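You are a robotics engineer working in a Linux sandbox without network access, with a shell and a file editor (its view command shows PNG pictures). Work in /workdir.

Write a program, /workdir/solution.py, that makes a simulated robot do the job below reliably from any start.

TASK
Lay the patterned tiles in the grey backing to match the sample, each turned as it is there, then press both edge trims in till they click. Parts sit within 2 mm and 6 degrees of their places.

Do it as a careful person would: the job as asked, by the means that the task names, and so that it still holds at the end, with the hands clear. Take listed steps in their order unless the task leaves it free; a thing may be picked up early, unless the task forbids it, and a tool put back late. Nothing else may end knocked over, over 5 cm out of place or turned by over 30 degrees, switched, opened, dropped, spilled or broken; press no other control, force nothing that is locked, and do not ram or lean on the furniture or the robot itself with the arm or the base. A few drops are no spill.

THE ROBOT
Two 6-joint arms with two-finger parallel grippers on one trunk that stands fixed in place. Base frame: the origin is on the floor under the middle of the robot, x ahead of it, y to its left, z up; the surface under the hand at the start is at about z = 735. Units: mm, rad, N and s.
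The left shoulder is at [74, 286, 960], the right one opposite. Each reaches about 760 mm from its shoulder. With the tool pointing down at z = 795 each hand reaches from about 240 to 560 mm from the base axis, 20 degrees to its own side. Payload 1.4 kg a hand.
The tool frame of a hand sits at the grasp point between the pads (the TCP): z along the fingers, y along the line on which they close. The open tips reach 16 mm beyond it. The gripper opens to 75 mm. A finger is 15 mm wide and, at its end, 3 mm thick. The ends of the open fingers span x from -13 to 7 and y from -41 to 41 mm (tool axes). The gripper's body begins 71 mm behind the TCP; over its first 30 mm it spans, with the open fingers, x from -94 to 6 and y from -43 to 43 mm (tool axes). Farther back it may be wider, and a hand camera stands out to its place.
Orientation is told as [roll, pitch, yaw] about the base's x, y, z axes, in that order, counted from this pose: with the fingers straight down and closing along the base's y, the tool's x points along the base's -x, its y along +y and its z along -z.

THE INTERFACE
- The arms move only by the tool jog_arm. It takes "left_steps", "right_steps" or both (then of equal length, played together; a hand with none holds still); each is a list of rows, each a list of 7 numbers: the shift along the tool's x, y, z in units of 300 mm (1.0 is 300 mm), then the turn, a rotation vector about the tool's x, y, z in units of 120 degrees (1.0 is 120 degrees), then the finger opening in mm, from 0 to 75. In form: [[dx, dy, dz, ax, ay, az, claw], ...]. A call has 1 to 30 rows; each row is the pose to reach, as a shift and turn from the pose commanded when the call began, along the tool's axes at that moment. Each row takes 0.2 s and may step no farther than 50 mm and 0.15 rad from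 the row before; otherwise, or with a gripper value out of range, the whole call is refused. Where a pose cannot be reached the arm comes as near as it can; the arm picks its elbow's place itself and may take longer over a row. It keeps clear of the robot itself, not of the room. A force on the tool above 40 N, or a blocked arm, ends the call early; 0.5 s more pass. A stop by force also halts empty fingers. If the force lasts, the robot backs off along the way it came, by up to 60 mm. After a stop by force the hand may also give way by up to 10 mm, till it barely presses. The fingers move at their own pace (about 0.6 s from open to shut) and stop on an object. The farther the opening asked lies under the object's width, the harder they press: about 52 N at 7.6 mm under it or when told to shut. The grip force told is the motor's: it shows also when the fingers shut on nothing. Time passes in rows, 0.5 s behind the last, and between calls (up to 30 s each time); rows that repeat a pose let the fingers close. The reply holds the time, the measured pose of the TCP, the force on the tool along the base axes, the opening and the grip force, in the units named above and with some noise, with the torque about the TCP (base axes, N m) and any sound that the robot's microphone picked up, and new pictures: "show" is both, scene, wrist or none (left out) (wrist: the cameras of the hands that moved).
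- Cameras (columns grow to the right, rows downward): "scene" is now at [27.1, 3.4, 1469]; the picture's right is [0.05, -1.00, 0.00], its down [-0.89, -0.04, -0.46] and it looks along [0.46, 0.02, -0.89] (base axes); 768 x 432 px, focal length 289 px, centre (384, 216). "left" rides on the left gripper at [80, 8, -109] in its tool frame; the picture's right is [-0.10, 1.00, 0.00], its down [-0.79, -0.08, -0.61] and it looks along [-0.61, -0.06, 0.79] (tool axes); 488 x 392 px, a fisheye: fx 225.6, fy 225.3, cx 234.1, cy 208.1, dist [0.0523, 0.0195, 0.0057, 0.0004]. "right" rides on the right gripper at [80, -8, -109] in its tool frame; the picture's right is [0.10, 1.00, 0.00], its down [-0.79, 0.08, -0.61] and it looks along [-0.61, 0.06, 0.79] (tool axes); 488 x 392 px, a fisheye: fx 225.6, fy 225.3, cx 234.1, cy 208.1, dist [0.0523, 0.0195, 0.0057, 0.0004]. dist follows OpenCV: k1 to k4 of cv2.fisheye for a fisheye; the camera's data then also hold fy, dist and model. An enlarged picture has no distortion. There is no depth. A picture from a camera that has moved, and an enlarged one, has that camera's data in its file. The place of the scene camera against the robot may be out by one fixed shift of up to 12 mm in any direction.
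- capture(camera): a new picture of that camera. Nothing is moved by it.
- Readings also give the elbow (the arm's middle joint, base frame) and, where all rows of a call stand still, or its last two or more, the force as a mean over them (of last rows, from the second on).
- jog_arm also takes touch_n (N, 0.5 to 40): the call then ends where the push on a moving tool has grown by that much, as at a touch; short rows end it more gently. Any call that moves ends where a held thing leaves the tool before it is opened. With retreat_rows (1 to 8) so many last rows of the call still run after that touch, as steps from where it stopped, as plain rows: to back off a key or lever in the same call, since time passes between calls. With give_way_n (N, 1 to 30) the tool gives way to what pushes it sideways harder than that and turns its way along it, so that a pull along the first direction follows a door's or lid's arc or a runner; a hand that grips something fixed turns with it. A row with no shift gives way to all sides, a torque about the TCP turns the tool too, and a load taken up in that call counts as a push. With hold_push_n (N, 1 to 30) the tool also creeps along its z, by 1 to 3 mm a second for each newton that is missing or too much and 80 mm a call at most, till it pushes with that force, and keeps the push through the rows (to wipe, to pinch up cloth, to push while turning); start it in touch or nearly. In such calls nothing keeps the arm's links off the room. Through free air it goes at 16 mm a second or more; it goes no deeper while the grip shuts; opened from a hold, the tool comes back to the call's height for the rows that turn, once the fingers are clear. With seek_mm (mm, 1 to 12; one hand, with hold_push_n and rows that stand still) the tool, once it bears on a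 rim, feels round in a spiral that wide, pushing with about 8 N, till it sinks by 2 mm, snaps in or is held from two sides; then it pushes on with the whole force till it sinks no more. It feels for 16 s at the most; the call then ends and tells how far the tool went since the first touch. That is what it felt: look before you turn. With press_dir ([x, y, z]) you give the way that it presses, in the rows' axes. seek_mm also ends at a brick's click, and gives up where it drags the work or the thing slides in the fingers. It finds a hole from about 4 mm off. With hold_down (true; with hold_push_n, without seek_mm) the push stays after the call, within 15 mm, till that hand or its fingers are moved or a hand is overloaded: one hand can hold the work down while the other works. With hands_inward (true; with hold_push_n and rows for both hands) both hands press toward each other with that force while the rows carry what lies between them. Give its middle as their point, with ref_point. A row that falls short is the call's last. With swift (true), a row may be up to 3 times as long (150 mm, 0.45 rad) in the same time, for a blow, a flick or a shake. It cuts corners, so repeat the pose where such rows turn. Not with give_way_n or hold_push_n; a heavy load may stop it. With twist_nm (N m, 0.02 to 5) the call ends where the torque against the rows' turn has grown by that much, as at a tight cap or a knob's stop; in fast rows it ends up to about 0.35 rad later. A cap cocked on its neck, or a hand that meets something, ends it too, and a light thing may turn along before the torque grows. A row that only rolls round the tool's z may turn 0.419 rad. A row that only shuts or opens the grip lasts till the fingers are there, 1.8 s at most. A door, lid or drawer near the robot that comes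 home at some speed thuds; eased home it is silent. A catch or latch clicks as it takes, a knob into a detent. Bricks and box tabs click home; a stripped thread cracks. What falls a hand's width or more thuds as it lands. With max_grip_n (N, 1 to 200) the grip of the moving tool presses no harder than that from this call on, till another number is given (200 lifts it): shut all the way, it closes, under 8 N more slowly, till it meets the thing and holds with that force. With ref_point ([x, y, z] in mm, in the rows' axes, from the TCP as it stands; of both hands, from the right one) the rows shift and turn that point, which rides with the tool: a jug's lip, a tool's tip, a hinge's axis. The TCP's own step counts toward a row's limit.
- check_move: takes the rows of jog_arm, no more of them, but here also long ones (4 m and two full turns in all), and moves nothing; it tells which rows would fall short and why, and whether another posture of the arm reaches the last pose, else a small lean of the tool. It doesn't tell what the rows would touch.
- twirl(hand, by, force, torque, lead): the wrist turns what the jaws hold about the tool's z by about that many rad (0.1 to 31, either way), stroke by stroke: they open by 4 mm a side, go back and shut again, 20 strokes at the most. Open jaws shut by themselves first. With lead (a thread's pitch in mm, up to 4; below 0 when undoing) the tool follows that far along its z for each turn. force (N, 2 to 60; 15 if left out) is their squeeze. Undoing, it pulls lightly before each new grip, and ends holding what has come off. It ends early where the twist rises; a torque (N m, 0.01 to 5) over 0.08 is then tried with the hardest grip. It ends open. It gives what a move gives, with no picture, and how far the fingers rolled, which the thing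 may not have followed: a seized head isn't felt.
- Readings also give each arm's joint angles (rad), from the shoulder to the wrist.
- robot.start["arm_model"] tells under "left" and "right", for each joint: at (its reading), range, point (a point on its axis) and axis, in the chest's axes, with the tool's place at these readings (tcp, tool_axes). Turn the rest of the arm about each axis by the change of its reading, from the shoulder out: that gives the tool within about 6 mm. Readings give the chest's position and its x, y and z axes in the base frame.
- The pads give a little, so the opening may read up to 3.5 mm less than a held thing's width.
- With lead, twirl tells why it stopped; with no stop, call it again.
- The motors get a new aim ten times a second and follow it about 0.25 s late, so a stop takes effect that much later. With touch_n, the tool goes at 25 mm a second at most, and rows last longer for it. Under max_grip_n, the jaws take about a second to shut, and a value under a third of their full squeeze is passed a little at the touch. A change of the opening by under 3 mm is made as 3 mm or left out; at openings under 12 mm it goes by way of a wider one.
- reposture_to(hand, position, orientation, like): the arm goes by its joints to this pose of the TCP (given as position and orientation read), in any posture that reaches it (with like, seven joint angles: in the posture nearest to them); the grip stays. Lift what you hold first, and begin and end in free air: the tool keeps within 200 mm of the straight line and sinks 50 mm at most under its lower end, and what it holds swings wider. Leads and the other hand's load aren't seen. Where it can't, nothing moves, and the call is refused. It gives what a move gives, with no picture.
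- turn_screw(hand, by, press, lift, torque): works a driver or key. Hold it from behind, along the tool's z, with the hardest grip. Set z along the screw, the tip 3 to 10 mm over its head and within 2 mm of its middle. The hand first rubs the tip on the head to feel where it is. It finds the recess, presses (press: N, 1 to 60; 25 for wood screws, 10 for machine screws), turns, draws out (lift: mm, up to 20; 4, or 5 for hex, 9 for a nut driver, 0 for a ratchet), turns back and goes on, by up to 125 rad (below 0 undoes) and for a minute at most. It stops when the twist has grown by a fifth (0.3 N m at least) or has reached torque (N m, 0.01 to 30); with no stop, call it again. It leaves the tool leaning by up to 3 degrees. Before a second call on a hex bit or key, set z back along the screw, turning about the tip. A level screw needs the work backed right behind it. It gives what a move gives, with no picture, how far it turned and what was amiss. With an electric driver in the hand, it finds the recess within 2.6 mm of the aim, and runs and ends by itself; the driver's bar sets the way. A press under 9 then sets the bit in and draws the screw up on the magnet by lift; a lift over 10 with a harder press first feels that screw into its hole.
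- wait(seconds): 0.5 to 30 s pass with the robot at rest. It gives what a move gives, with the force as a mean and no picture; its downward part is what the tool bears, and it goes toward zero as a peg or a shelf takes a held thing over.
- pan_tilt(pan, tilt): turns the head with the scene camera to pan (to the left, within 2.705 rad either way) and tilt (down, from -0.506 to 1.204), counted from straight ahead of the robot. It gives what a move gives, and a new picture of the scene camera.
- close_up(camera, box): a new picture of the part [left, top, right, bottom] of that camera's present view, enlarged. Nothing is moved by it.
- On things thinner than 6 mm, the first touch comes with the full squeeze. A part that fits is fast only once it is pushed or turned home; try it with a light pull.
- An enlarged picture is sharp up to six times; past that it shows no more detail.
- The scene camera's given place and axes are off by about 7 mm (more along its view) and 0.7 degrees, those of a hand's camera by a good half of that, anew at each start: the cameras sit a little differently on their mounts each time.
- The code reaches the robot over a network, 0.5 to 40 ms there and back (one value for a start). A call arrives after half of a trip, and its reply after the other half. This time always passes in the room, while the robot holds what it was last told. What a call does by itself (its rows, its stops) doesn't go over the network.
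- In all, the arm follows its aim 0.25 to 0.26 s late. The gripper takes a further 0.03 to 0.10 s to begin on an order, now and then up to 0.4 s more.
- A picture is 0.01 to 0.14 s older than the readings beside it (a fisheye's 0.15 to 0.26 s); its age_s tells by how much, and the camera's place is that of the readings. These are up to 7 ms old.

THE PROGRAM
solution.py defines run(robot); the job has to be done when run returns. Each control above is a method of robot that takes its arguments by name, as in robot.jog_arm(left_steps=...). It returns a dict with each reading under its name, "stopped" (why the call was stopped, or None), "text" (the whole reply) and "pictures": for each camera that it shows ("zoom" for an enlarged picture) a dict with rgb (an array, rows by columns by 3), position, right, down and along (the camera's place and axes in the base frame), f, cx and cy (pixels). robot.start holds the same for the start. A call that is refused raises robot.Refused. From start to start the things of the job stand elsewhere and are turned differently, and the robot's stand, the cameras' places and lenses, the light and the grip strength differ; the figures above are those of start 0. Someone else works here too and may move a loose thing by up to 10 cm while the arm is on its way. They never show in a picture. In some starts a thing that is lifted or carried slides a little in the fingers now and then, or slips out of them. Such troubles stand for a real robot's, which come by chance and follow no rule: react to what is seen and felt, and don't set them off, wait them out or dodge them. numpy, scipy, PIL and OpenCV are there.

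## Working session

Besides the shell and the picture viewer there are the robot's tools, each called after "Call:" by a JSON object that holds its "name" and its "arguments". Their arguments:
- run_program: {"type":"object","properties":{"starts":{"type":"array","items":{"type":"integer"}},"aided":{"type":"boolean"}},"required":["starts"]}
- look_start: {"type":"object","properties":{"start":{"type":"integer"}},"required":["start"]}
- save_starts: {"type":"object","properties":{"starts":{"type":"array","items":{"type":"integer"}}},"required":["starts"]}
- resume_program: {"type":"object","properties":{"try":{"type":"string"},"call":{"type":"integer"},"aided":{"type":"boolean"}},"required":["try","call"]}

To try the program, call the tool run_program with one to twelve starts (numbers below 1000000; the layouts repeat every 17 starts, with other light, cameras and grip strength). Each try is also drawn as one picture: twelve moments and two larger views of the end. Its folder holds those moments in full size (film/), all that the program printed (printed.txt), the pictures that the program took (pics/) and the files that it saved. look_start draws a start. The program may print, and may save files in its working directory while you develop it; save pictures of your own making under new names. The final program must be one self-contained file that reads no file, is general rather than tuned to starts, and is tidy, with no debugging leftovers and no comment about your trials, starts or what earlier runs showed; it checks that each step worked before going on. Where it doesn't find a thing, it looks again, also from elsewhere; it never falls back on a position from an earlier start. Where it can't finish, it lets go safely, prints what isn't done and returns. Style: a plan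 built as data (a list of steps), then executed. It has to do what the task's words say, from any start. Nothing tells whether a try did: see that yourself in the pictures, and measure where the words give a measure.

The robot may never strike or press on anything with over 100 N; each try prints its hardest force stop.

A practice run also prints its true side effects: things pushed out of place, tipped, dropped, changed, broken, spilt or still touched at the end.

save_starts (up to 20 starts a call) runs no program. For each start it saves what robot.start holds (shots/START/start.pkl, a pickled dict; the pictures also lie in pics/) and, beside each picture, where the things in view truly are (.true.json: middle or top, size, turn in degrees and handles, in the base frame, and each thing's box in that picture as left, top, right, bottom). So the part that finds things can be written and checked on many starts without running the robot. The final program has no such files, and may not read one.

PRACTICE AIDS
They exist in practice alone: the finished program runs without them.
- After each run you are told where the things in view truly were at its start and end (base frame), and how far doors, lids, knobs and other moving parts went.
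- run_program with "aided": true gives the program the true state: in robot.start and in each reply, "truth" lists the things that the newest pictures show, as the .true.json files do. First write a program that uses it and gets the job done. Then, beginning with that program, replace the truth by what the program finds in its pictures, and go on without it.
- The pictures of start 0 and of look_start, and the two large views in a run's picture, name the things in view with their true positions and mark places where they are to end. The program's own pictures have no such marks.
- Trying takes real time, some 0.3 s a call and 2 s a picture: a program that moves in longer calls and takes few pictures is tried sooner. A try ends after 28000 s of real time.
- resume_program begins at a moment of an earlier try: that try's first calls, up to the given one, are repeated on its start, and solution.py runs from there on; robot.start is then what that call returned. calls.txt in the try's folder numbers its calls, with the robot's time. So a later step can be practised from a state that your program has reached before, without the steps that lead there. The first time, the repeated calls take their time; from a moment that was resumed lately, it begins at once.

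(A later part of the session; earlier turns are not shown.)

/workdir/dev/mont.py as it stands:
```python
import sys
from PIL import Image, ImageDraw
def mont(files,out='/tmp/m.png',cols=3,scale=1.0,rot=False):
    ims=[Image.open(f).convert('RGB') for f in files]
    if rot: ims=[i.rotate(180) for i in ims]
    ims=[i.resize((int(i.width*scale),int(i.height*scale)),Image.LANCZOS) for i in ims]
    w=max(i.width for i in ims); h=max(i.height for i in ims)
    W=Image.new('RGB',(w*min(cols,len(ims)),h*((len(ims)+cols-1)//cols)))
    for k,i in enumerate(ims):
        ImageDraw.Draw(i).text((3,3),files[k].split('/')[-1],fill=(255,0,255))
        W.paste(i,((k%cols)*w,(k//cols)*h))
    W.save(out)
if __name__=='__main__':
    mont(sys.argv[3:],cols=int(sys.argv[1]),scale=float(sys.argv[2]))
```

View /tmp/m.png

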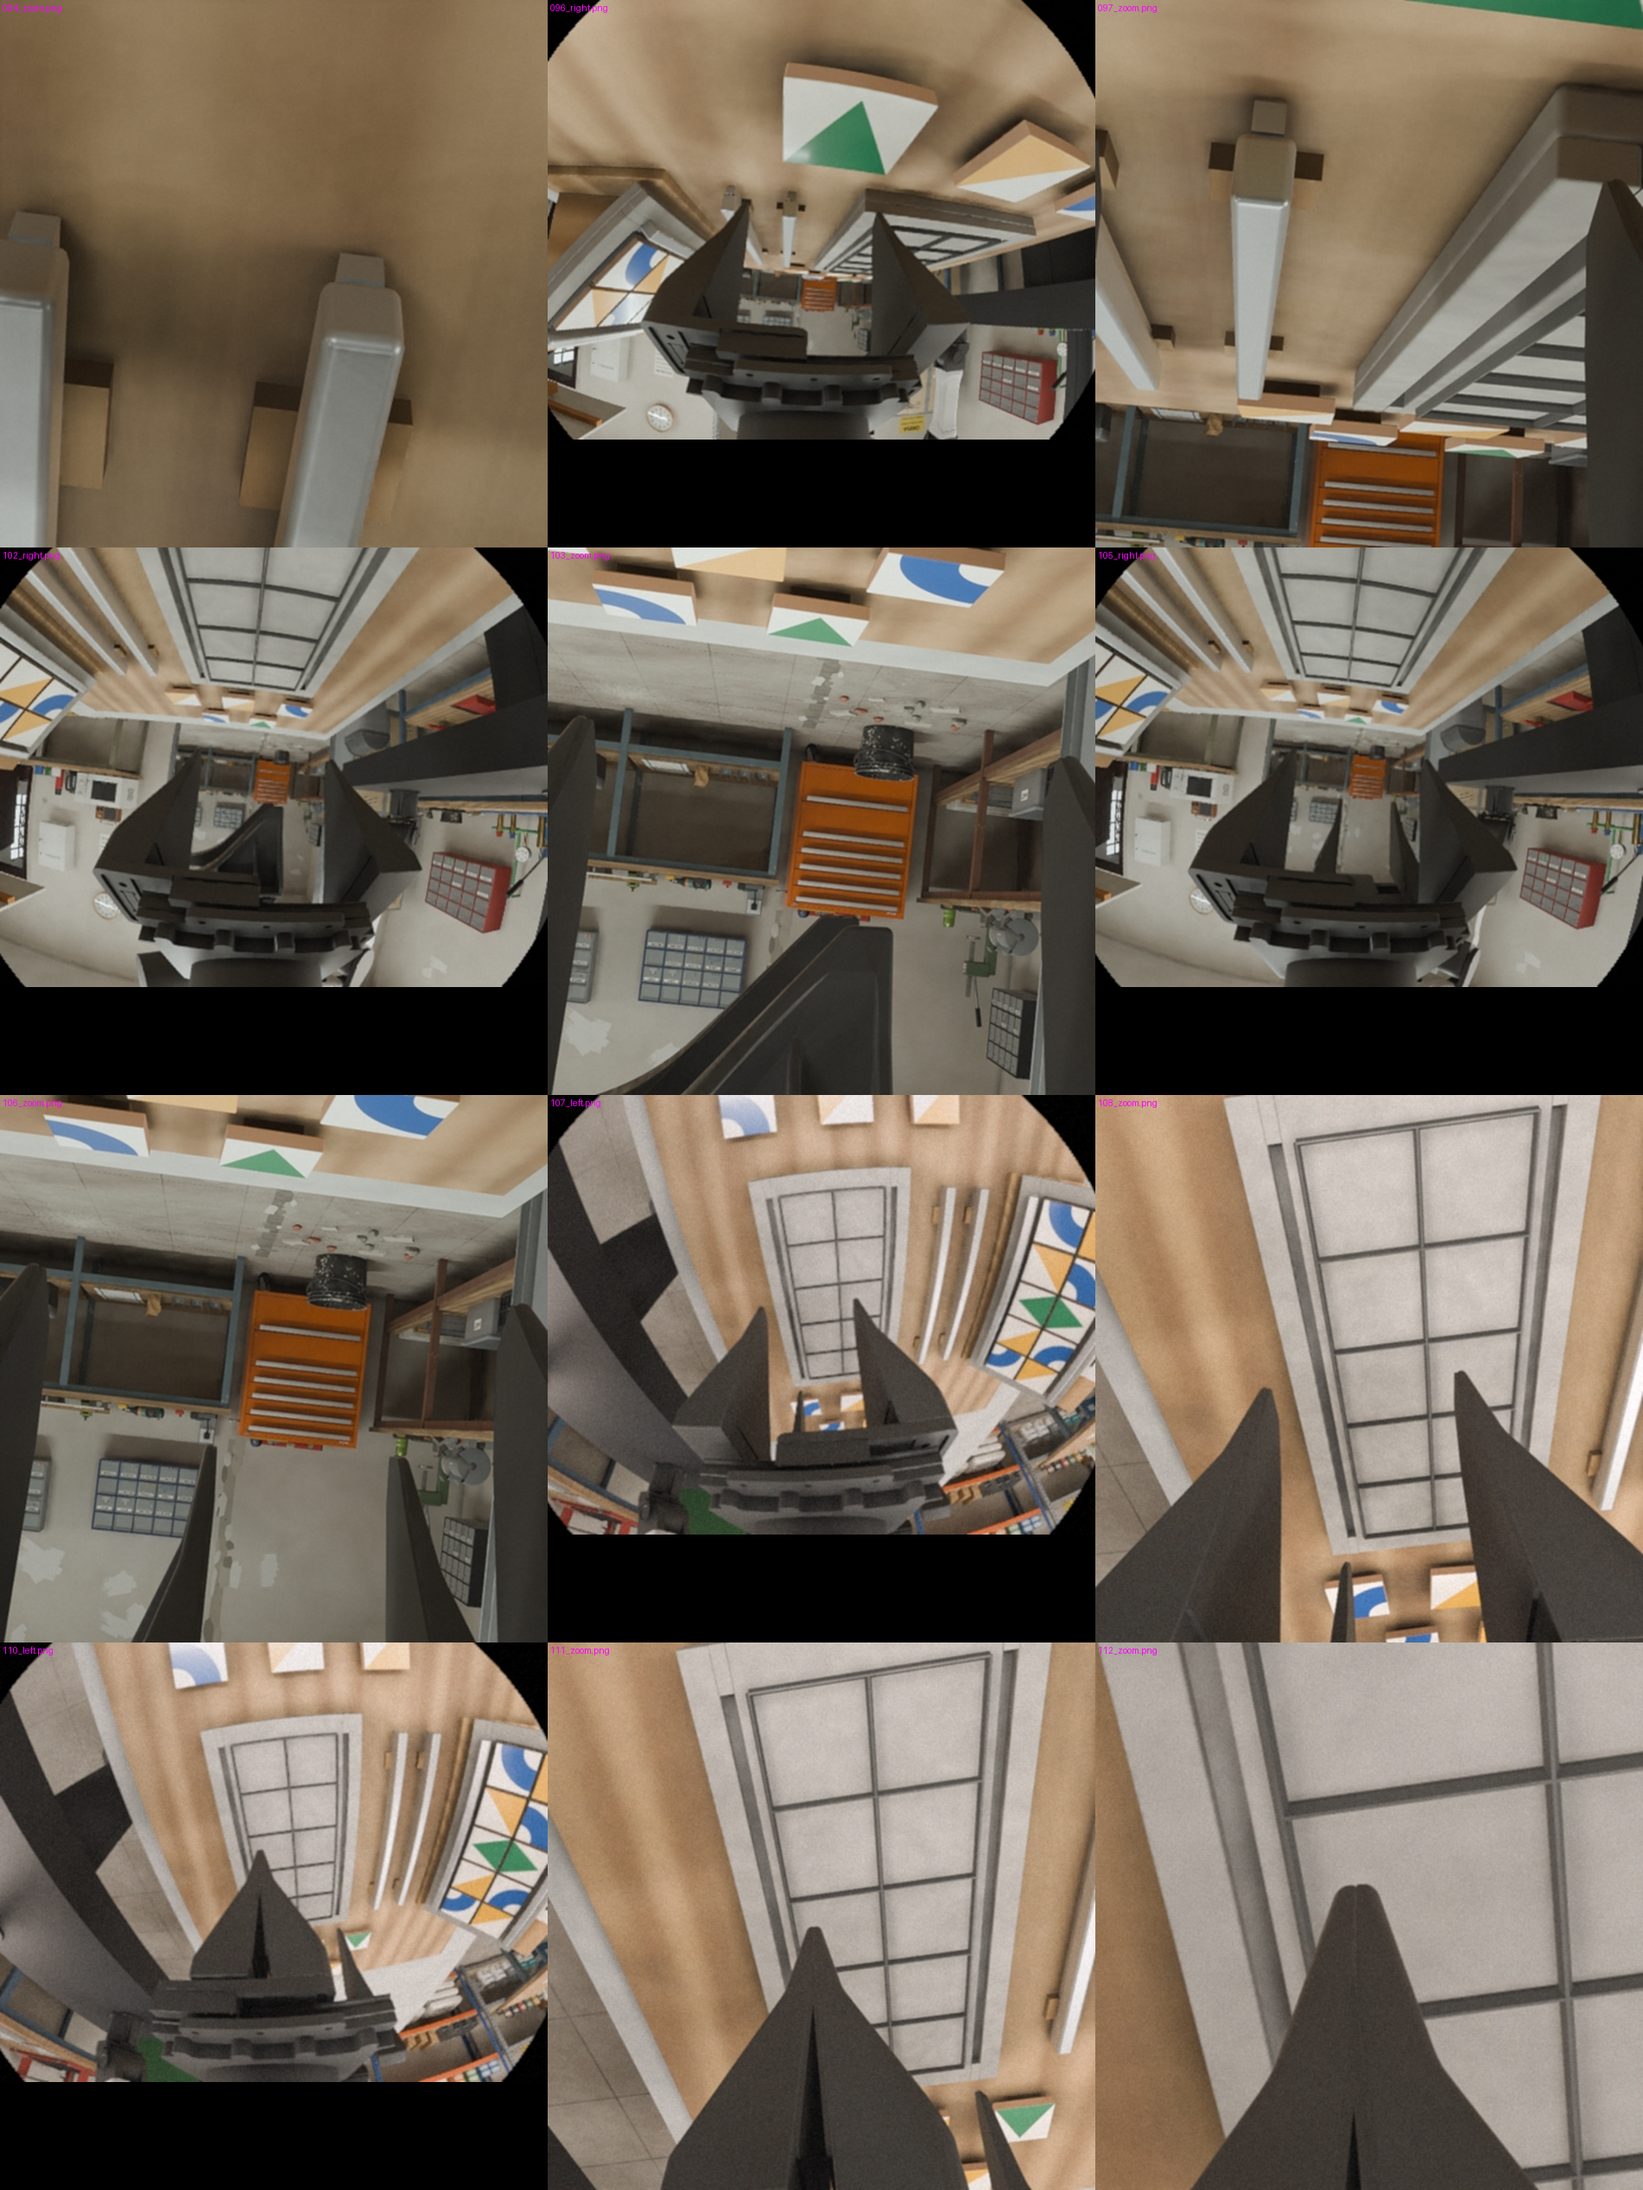

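```bash
cd /workdir; cat > dev/kin.py <<'EOF'
import numpy as np
from scipy.spatial.transform import Rotation as Rot
R0=np.diag([-1.,1,-1])
def ori(r,p,y): return Rot.from_euler('xyz',[r,p,y]).as_matrix()@R0
def rv(v): return Rot.from_rotvec(v).as_matrix()
class Kin:
    def __init__(s,start,n):
        m=start['arm_model'][n]; idx=[0,1,3,4,5,6]; s.idx=idx
        c=np.array(start['chest position'])
        s.q0=np.array(m['at'])[idx]; s.P=np.array(m['point'])[idx]+c; s.A=np.array(m['axis'])[idx]; s.A/=np.linalg.norm(s.A,axis=1)[:,None]
        s.tcp=np.array(m['tcp'])+c; s.R=Rot.from_matrix(np.array(m['tool_axes']).T).as_matrix(); s.rng=np.array(m['range'])[idx]
    def fk(s,q):
        R=np.eye(3); t=np.zeros(3); P=[];A=[]
        for i in range(6):
            P.append(R@s.P[i]+t); A.append(R@s.A[i])
            Q=rv(s.A[i]*(q[i]-s.q0[i])); t=t+R@(s.P[i]-Q@s.P[i]); R=R@Q
        p=R@s.tcp+t; P=np.array(P);A=np.array(A)
        J=np.vstack([np.cross(A,p-P).T,A.T])
        return p,R@s.R,J
    def ik(s,p,R,q):
        q=np.array(q,float)
        for i in range(30):
            a,B,J=s.fk(q); e=np.r_[p-a,Rot.from_matrix(R@B.T).as_rotvec()]
            d=np.linalg.solve(J,e); q+=d*min(1,0.4/ (abs(d).max()+1e-12))
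            if abs(d).max()<1e-7: break
        return q
EOF
cat > dev/an1.py <<'EOF'
import pickle,sys; sys.path.insert(0,'dev')
from kin import *
np.set_printoptions(precision=1,suppress=True,linewidth=200)
st=pickle.load(open('shots/7/start.pkl','rb'))
out,log=pickle.load(open('runs/004_start7/out.pkl','rb'))
K=Kin(st,'right')
pq=None
for n,cp,cR,rep in log:
    if n!='right': continue
    qr=np.array(rep['right_joint angles'])[K.idx]
    qc=K.ik(cp,cR,qr); qa=K.ik(np.array(rep['right_position']),ori(*rep['right_orientation']),qr)
    if pq is not None: print('dcmd',(qc-pq)*1e3,' err',(qr-qc)*1e3,' ik-read',(qa-qr)*1e3)
    pq=qc
EOF
python3 dev/an1.py
```

```text
dcmd [-1.2  3.5 -6.4  2.9 -0.  -1.2]  err [ -4.2  -9.1   6.6  -4.  -10.8  -0.2]  ik-read [ 1.4  0.6 -1.3  0.8  0.7  1.4]
dcmd [-1.2  3.5 -6.4  2.9 -0.  -1.2]  err [ -1.1  -6.6   4.1  -2.  -10.8   3. ]  ik-read [-0.2  0.6 -2.1  1.2 -0.4 -0.2]
dcmd [-1.2  3.5 -6.5  3.  -0.  -1.2]  err [ -1.9  -9.2   6.5  -5.  -10.8   2.2]  ik-read [ 1.   1.3  0.1 -0.3  0.7  0.9]
dcmd [-1.2  3.5 -6.5  3.  -0.  -1.2]  err [ -1.7  -6.7   5.1  -2.9 -10.8   3.4]  ik-read [ 0.3  1.7 -2.6  0.6 -0.4  0.2]
dcmd [ -2.3   7.1 -13.2   6.   -0.   -2.3]  err [ -1.4  -6.8   4.3  -2.  -10.8   3.7]  ik-read [ 0.6  1.3 -3.5  2.  -0.4  0.5]
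dcmd [ -2.3   7.2 -13.4   6.1  -0.   -2.3]  err [  1.   -6.1   3.6  -3.1 -10.8   6. ]  ik-read [ 0.6 -0.6 -0.1 -0.3  0.7  0.5]
dcmd [ 1.2 -3.6  6.7 -3.1  0.   1.2]  err [ -0.2  -3.4  -3.1  -1.  -10.8   2.9]  ik-read [-0.4 -1.2  1.8 -2.3  0.1  1.5]
dcmd [ 1.2 -3.6  6.7 -3.1  0.   1.2]  err [  0.6   0.2  -8.7   3.  -10.8   3.7]  ik-read [-1.1  1.1 -0.7  0.3 -0.4 -1.1]
dcmd [ 1.2 -3.6  6.6 -3.   0.   1.2]  err [  0.5   3.7  -4.4   3.  -10.8   2.6]  ik-read [-0.5  2.5 -2.5  1.4 -0.  -0.5]
dcmd [ 1.2 -3.6  6.6 -3.   0.   1.2]  err [ -1.7   7.3  -3.9   1.1 -10.8   1.4]  ik-read [-0.3 -0.9  0.2  0.1 -0.   0.7]
dcmd [ 2.4 -7.1 13.  -6.   0.   2.4]  err [ -3.1   8.4  -4.9   5.  -10.8  -1. ]  ik-read [ 0.9  0.9 -1.1 -0.9  0.   0.8]
dcmd [ 2.4 -7.  12.8 -5.9  0.   2.4]  err [ -5.4   7.3  -3.8   1.9 -10.8  -1.4]  ik-read [ 1.5  1.5 -3.3  2.8  0.6  1.4]
dcmd [ 2.4 -6.9 12.7 -5.8  0.   2.4]  err [ -5.8   8.2  -4.5   4.6 -10.8  -1.7]  ik-read [ 1.1 -0.5  0.7 -2.2  0.5  1. ]
dcmd [ 2.4 -6.8 12.5 -5.7  0.   2.4]  err [ -4.2   5.1   1.    1.3 -10.8  -1.1]  ik-read [-0.6 -0.6 -1.  -1.3 -0.6 -0.7]
dcmd [ -2.4   6.8 -12.5   5.7  -0.   -2.4]  err [ -3.8   0.2   8.5  -2.4 -10.8  -0.7]  ik-read [ 0.1 -0.5 -0.  -2.2 -0.   2. ]
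dcmd [ -2.4   6.9 -12.7   5.8  -0.   -2.4]  err [ -3.4  -6.7  10.2  -7.1 -10.8   1.6]  ik-read [-0.   0.7 -0.2  0.9  0.2  1.9]
dcmd [ 1.8  2.3 -4.2  1.9  0.   1.8]  err [ -3.3  -7.9   5.4  -5.  -10.8   1.8]  ik-read [ 1.5  1.6  0.1 -0.7  0.7  0.4]
dcmd [ 1.8  2.3 -4.2  1.9  0.   1.8]  err [ -5.1  -8.2   8.6  -6.9 -10.8   0. ]  ik-read [ 1.4  1.8 -1.8 -0.   0.7  0.3]
dcmd [ 1.8  2.3 -4.2  1.9  0.   1.8]  err [ -4.9  -6.5   5.8  -5.9 -10.8   0.2]  ik-read [ 0.2 -0.3  0.1  0.2  0.7  1.1]
dcmd [ 1.8  2.3 -4.3  1.9  0.   1.8]  err [ -3.7  -5.8   4.   -3.8 -10.8   0.4]  ik-read [-0.6 -0.1  0.9 -0.2 -0.4 -0.7]
dcmd [ 3.6  4.7 -8.6  3.9  0.   3.6]  err [ -5.3  -6.5   5.6  -4.7 -10.8  -2.2]  ik-read [ 0.8 -0.1  1.9 -0.6  0.5  1.8]
dcmd [ 3.6  4.7 -8.7  4.   0.   3.6]  err [ -5.9  -6.2   4.3  -1.7 -10.8  -1.8]  ik-read [ 1.2 -0.2 -1.  -0.3 -0.3  1.2]
dcmd [-1.8 -2.4  4.4 -2.  -0.  -1.8]  err [ -4.1  -5.8  -0.   -0.7 -10.8  -0. ]  ik-read [ 1.2  0.4  1.  -1.4  0.8  1.1]
dcmd [-1.8 -2.3  4.3 -2.  -0.  -1.8]  err [ -3.3  -3.5  -4.4   1.3 -10.8   1.8]  ik-read [ 1.1  0.3  0.6 -1.   0.8  0.1]
dcmd [-1.8 -2.3  4.3 -2.  -0.  -1.8]  err [ -3.5  -1.1  -8.7   3.2 -10.8   3.6]  ik-read [ 0.8  0.6 -0.7  0.   0.8  0.7]
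dcmd [-1.8 -2.3  4.3 -2.  -0.  -1.8]  err [ -3.7   1.2  -3.    1.2 -10.8   3.4]  ik-read [ 0.6  0.4  0.   0.9 -0.6  0.6]
dcmd [-3.6 -4.6  8.5 -3.9 -0.  -3.6]  err [ -0.1   3.8  -0.4   2.1 -10.8   5. ]  ik-read [ 1.7  1.7 -1.1 -0.5  1.   1.6]
dcmd [-3.6 -4.5  8.4 -3.8 -0.  -3.6]  err [  0.6   7.3  -5.8   3.9 -10.8   5.6]  ik-read [ 0.4 -0.8  2.  -1.   1.1 -1.7]
dcmd [-3.7 -4.5  8.3 -3.8 -0.  -3.7]  err [  0.2   5.8  -5.    3.6 -10.8   4.3]  ik-read [-0.1  1.8 -1.5  0.   1.7 -1.2]
dcmd [-3.7 -4.4  8.2 -3.7 -0.  -3.7]  err [ -1.1   9.3  -6.2   4.3 -10.8   4. ]  ik-read [ 1.  -0.7 -0.1 -1.   1.1  0.9]
dcmd [ 3.7  4.4 -8.2  3.7  0.   3.7]  err [ -1.8   4.8   2.    2.6 -10.8   2.3]  ik-read [ 0.4 -0.5 -0.4 -1.1  0.  -0.7]
dcmd [ 3.7  4.5 -8.3  3.8  0.   3.7]  err [ -3.4   0.3   5.2  -3.1 -10.8  -1.4]  ik-read [ 0.1  1.4 -1.7  1.6 -0.   1. ]
dcmd [ 0.  -1.4 -1.6  3.   0.   0. ]  err [ -3.4   1.8   6.8  -6.1 -10.8  -1.4]  ik-read [ 0.7 -0.4  0.5 -0.4  1.1 -0.4]
dcmd [ 0.  -1.4 -1.6  3.   0.   0. ]  err [ -3.4   3.2   8.4  -6.1 -10.8  -1.4]  ik-read [ 0.9  0.4 -1.   0.   1.7  0.8]
dcmd [ 0.  -1.4 -1.6  3.   0.   0. ]  err [ -3.4   4.6   3.   -3.2 -10.8  -1.4]  ik-read [ 0.1  0.9 -2.6  1.  -0.   0.1]
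dcmd [-0.  -1.4 -1.6  3.   0.  -0. ]  err [ -3.4   6.    4.6  -5.2 -10.8  -1.4]  ik-read [ 0.7  1.3 -3.8  1.8  1.7  0.6]
dcmd [ 0.  -2.7 -3.3  6.1  0.   0. ]  err [ -3.4   6.7   4.   -2.2 -10.8   0.6]  ik-read [ 0.8  1.3 -1.4  0.   1.7 -0.3]
dcmd [-0.  -2.7 -3.4  6.1  0.  -0. ]  err [ -3.4   9.4   2.4  -3.4 -10.8   0.6]  ik-read [ 1.2 -0.2  0.5 -0.4  1.7  0.1]
dcmd [ 0.   1.3  1.7 -3.1  0.   0. ]  err [ -3.4   8.1   0.6  -1.3 -10.8   0.6]  ik-read [ 1.4 -1.9  3.7 -3.6  1.1  0.3]
dcmd [-0.   1.4  1.7 -3.  -0.  -0. ]  err [ -3.4   4.7  -1.    1.8 -10.8   0.6]  ik-read [ 1.8 -0.   2.2 -2.   1.1  0.7]
dcmd [ 0.   1.4  1.7 -3.   0.   0. ]  err [ -3.4   3.4  -0.7   0.8 -10.8   0.6]  ik-read [ 1.6  0.6 -1.1  1.8  1.6  1.5]
dcmd [ 0.   1.4  1.7 -3.   0.  -0. ]  err [ -3.4   2.   -2.4   3.8 -10.8   0.6]  ik-read [ 0.6  0.1  0.2 -0.1 -0.   0.5]
dcmd [-0.   2.8  3.2 -6.   0.  -0. ]  err [ -3.4  -0.8  -3.6   4.9 -10.8   0.6]  ik-read [ 0.3  0.1 -0.3 -0.9  0.5 -0.7]
dcmd [ 0.   2.8  3.2 -6.   0.   0. ]  err [ -5.4  -1.7   0.2   3.9 -10.8   0.6]  ik-read [ 0.9 -0.7 -0.  -1.4  2.2 -0.2]
dcmd [ 0.   2.9  3.1 -6.   0.   0. ]  err [ -3.4  -4.5  -2.9   4.9 -10.8   0.6]  ik-read [ 0.  -0.7 -0.  -1.   0.5  1. ]
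dcmd [-0.   2.9  3.  -5.9  0.  -0. ]  err [ -3.4  -5.5  -4.9   3.8 -10.8   0.6]  ik-read [ 1.5  0.1 -0.3 -1.5  1.8  0.5]
dcmd [ 0.  -2.9 -3.   5.9  0.   0. ]  err [ -3.4  -2.5   0.1  -1.1 -10.8   0.6]  ik-read [ 0.7 -0.5 -0.5  0.7  1.3  0.6]
dcmd [ 0.  -2.9 -3.1  6.   0.  -0. ]  err [ -3.4   0.3   3.2  -3.1 -10.8   0.6]  ik-read [ 0.5 -1.3  1.3 -2.8  1.6  0.5]
dcmd [  1.4   1.7  -3.2   1.4  -0.  -16. ]  err [-4.8 -3.4  1.4 -2.6 -3.8  5.7]  ik-read [ 0.5 -0.   1.5 -0.8  1.5  0.4]
dcmd [  1.4   1.7  -3.1   1.4  -0.  -16. ]  err [-4.3 -5.   4.4 -4.  -3.8  7.7]  ik-read [-0.   1.8 -1.   1.7  0.3 -0.1]
dcmd [  1.4   1.6  -3.    1.4  -0.  -16. ]  err [-5.7 -4.7  3.5 -2.3 -3.8  4.7]  ik-read [ 1.1 -0.1  0.  -0.6  0.5  1. ]
dcmd [-1.4 -1.6  3.  -1.4  0.  16. ]  err [-4.3 -5.   0.4 -3.  -3.8 -0.3]  ik-read [ 0.8  2.4 -1.2  1.2  1.   0.7]
dcmd [-1.4 -1.7  3.1 -1.4  0.  16. ]  err [-0.8 -1.4 -3.6  2.4  0.2  0.7]  ik-read [-0.1  0.3 -0.7  1.2  0.8 -0.2]
dcmd [-1.4 -1.7  3.2 -1.4  0.  16. ]  err [-1.4  0.3  0.2 -1.1  0.2 -1.4]  ik-read [ 0.4 -1.9  1.8 -2.1 -0.8  0.4]
dcmd [-1.4 -1.8  3.2 -1.5  0.  16.1]  err [-0.   2.1 -3.   0.3  0.2 -5.4]  ik-read [-0.9 -1.9  2.2 -2.6 -0.8 -0.9]
dcmd [  1.4   1.8  -3.2   1.5  -0.  -16.1]  err [-1.4  0.3  1.2 -1.1  0.2  5.6]  ik-read [ 0.5 -0.1 -0.3  0.  -0.2  0.4]
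dcmd [ 125.6 -127.   273.5 -146.5   -0.  -674.4]  err [-7.   6.3 -1.2  1.4 -1.7  4. ]  ik-read [ 0.9  1.6 -2.1  1.3 -0.6  0.8]
dcmd [ -260.8   123.2  -224.3   101.     -0.  -1030.8]  err [ 0.7 -6.9  5.  -4.7  0.3  3.8]  ik-read [ 1.6 -0.2  0.7 -1.6  0.1  1.5]
dcmd [ 132.1 -327.1  575.7 -248.6    0.   132.1]  err [-5.4  6.2 -0.7 -4.1 -1.7 -2.3]  ik-read [ 1.4 -1.3  1.5 -1.9 -0.5 -0.6]
dcmd [ -266.2   747.9 -1348.4   600.4    -0.   -266.2]  err [  3.8 -15.7  21.7 -11.5   3.3   4.9]  ik-read [ 0.8 -1.   2.1 -1.6  0.8  0.7]
dcmd [-251.5 -332.5  695.4 -411.2 -698.6 -233.8]  err [ 4.3 11.8 -6.7  1.7  7.9  6.7]  ik-read [ 0.5 -1.2  1.5 -2.9  0.8  2. ]
dcmd [ 566.  -342.8  103.6  287.5  698.6  548.4]  err [-4.8 -0.4  7.7 -5.8 -1.7 -5.7]  ik-read [ 0.4 -0.5  2.6 -3.1 -1.1  0.3]
dcmd [-214.  -261.2  541.1 -745.  -801.7  -13.9]  err [ 1.2  7.8 -7.4  7.1  9.  -0.8]  ik-read [ 0.8  0.9 -0.8  0.9 -1.  -1.6]
```

```bash
cd /workdir; cat > dev/vis0.py <<'EOF'
import numpy as np, cv2, json
from scipy.spatial.transform import Rotation as Rot
from scipy.optimize import least_squares
from PIL import Image
def load(path):
    d=json.load(open(path+'.json')); d['rgb']=np.array(Image.open(path+'.png').convert('RGB')); return d
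def rv(v): return Rot.from_rotvec(v).as_matrix()
def T_(R,t):
    T=np.eye(4); T[:3,:3]=R; T[:3,3]=t; return T
def ap(T,P): return np.asarray(P)@T[:3,:3].T+T[:3,3]
def cam_T(d): return T_(Rot.from_matrix(np.array([d['right'],d['down'],d['along']]).T).as_matrix(),d['position'])
def proj(d,P):
    P=np.asarray(P,float)
    if d.get('model')=='fisheye':
        r=np.hypot(P[...,0],P[...,1])+1e-9; th=np.arctan2(r,P[...,2]); k=d['dist']; t2=th*th
        s=th*(1+t2*(k[0]+t2*(k[1]+t2*(k[2]+t2*k[3]))))/r
        return np.stack([d['f']*s*P[...,0]+d['cx'],d['fy']*s*P[...,1]+d['cy']],-1)
    z=np.maximum(P[...,2],1e-3)
    return np.stack([d['f']*P[...,0]/z+d['cx'],d['f']*P[...,1]/z+d['cy']],-1)
def rectify(d,Tco,x0,x1,y0,y1,z,s):
    X,Y=np.meshgrid(np.arange(x0,x1,1/s),np.arange(y0,y1,1/s))
    uv=proj(d,ap(Tco,np.stack([X,Y,X*0+z],-1))).astype(np.float32)
    return cv2.remap(d['rgb'],uv[...,0],uv[...,1],cv2.INTER_CUBIC)
EOF
cat > dev/g1.py <<'EOF'
import sys; sys.path.insert(0,'dev')
from vis0 import *
d=load('runs/003_start7/pics/003_right')
print({k:v for k,v in d.items() if k!='rgb'})
# backing top corners (object: x along the length, y across)
uv=np.array([[143,62],[504,118],[444,264],[161,231]])/1.3
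Two=T_(np.eye(3),[415,-25,765])
P=np.array([[-82,-155,0],[-82,155,0],[82,155,0],[82,-155,0.]])
T0=np.linalg.inv(cam_T(d))@Two
f=lambda x:(proj(d,ap(T0@T_(rv(x[:3]),x[3:]),P))-uv).ravel()
r=least_squares(f,np.zeros(6)); print(r.x,r.fun)
T=T0@T_(rv(r.x[:3]),r.x[3:])
z=load('runs/003_start7/pics/004_zoom'); print({k:v for k,v in z.items() if k!='rgb'})
im=rectify(z,T,-100,100,-170,170,0,5).transpose(1,0,2).copy()
for x in range(-170,171,10):
    cv2.line(im,((x+170)*5,0),((x+170)*5,15),(255,0,0),1); cv2.putText(im,str(x),((x+170)*5-10,28),0,0.35,(255,0,0))
for y in range(-100,101,10):
    cv2.line(im,(0,(y+100)*5),(15,(y+100)*5),(255,0,0),1); cv2.putText(im,str(y),(18,(y+100)*5+4),0,0.35,(255,0,0))
Image.fromarray(im).save('/tmp/m.png'); np.save('/tmp/T.npy',T)
EOF
python3 dev/g1.py
```

```text
{'position': [335.3, -33.5, 1012.1], 'right': [-0.0923, 0.9957, 0.0019], 'down': [0.7854, 0.0717, 0.6148], 'along': [0.612, 0.0583, -0.7887], 'f': 225.6, 'cx': 234.1, 'cy': 208.1, 'fy': 225.3, 'dist': [0.0523, 0.0195, 0.0057, 0.0004], 'model': 'fisheye', 'age_s': 0.22}
[ 1.60187570e-02  6.02322643e-03 -3.61239572e-02  8.83156912e-01
  1.21375136e+01 -1.98876819e+00] [ 0.35338739  0.23275926  0.41518976 -0.23162949 -0.43135713 -0.13126806
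 -0.38351647  0.12018526]
{'position': [335.3, -33.5, 1012.1], 'right': [-0.0923, 0.9957, 0.0019], 'down': [0.7854, 0.0717, 0.6148], 'along': [0.612, 0.0583, -0.7887], 'f': 320.5, 'cx': 241.7, 'cy': 319.3, 'age_s': 0.22}
```

View /tmp/m.png

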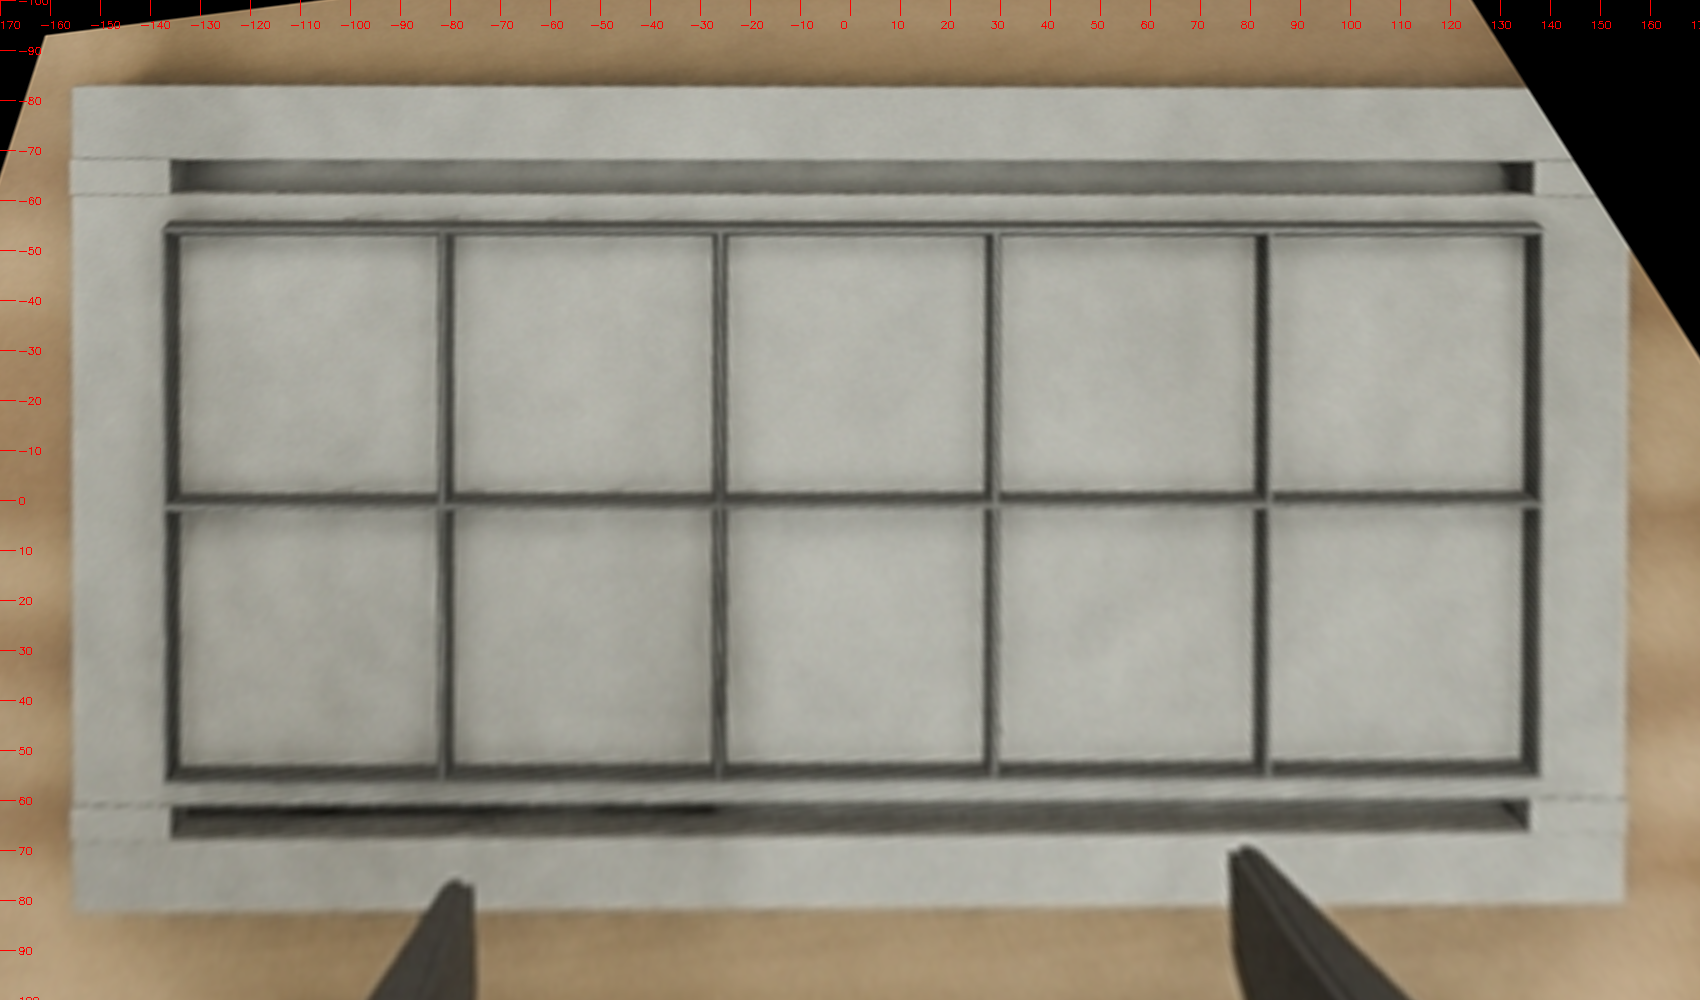

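```bash
cd /workdir/runs/004_start7/pics; python3 /workdir/dev/mont.py 2 1.9 085_zoom.png 086_zoom.png 090_zoom.png 103_zoom.png
```

```text
(no output)
```

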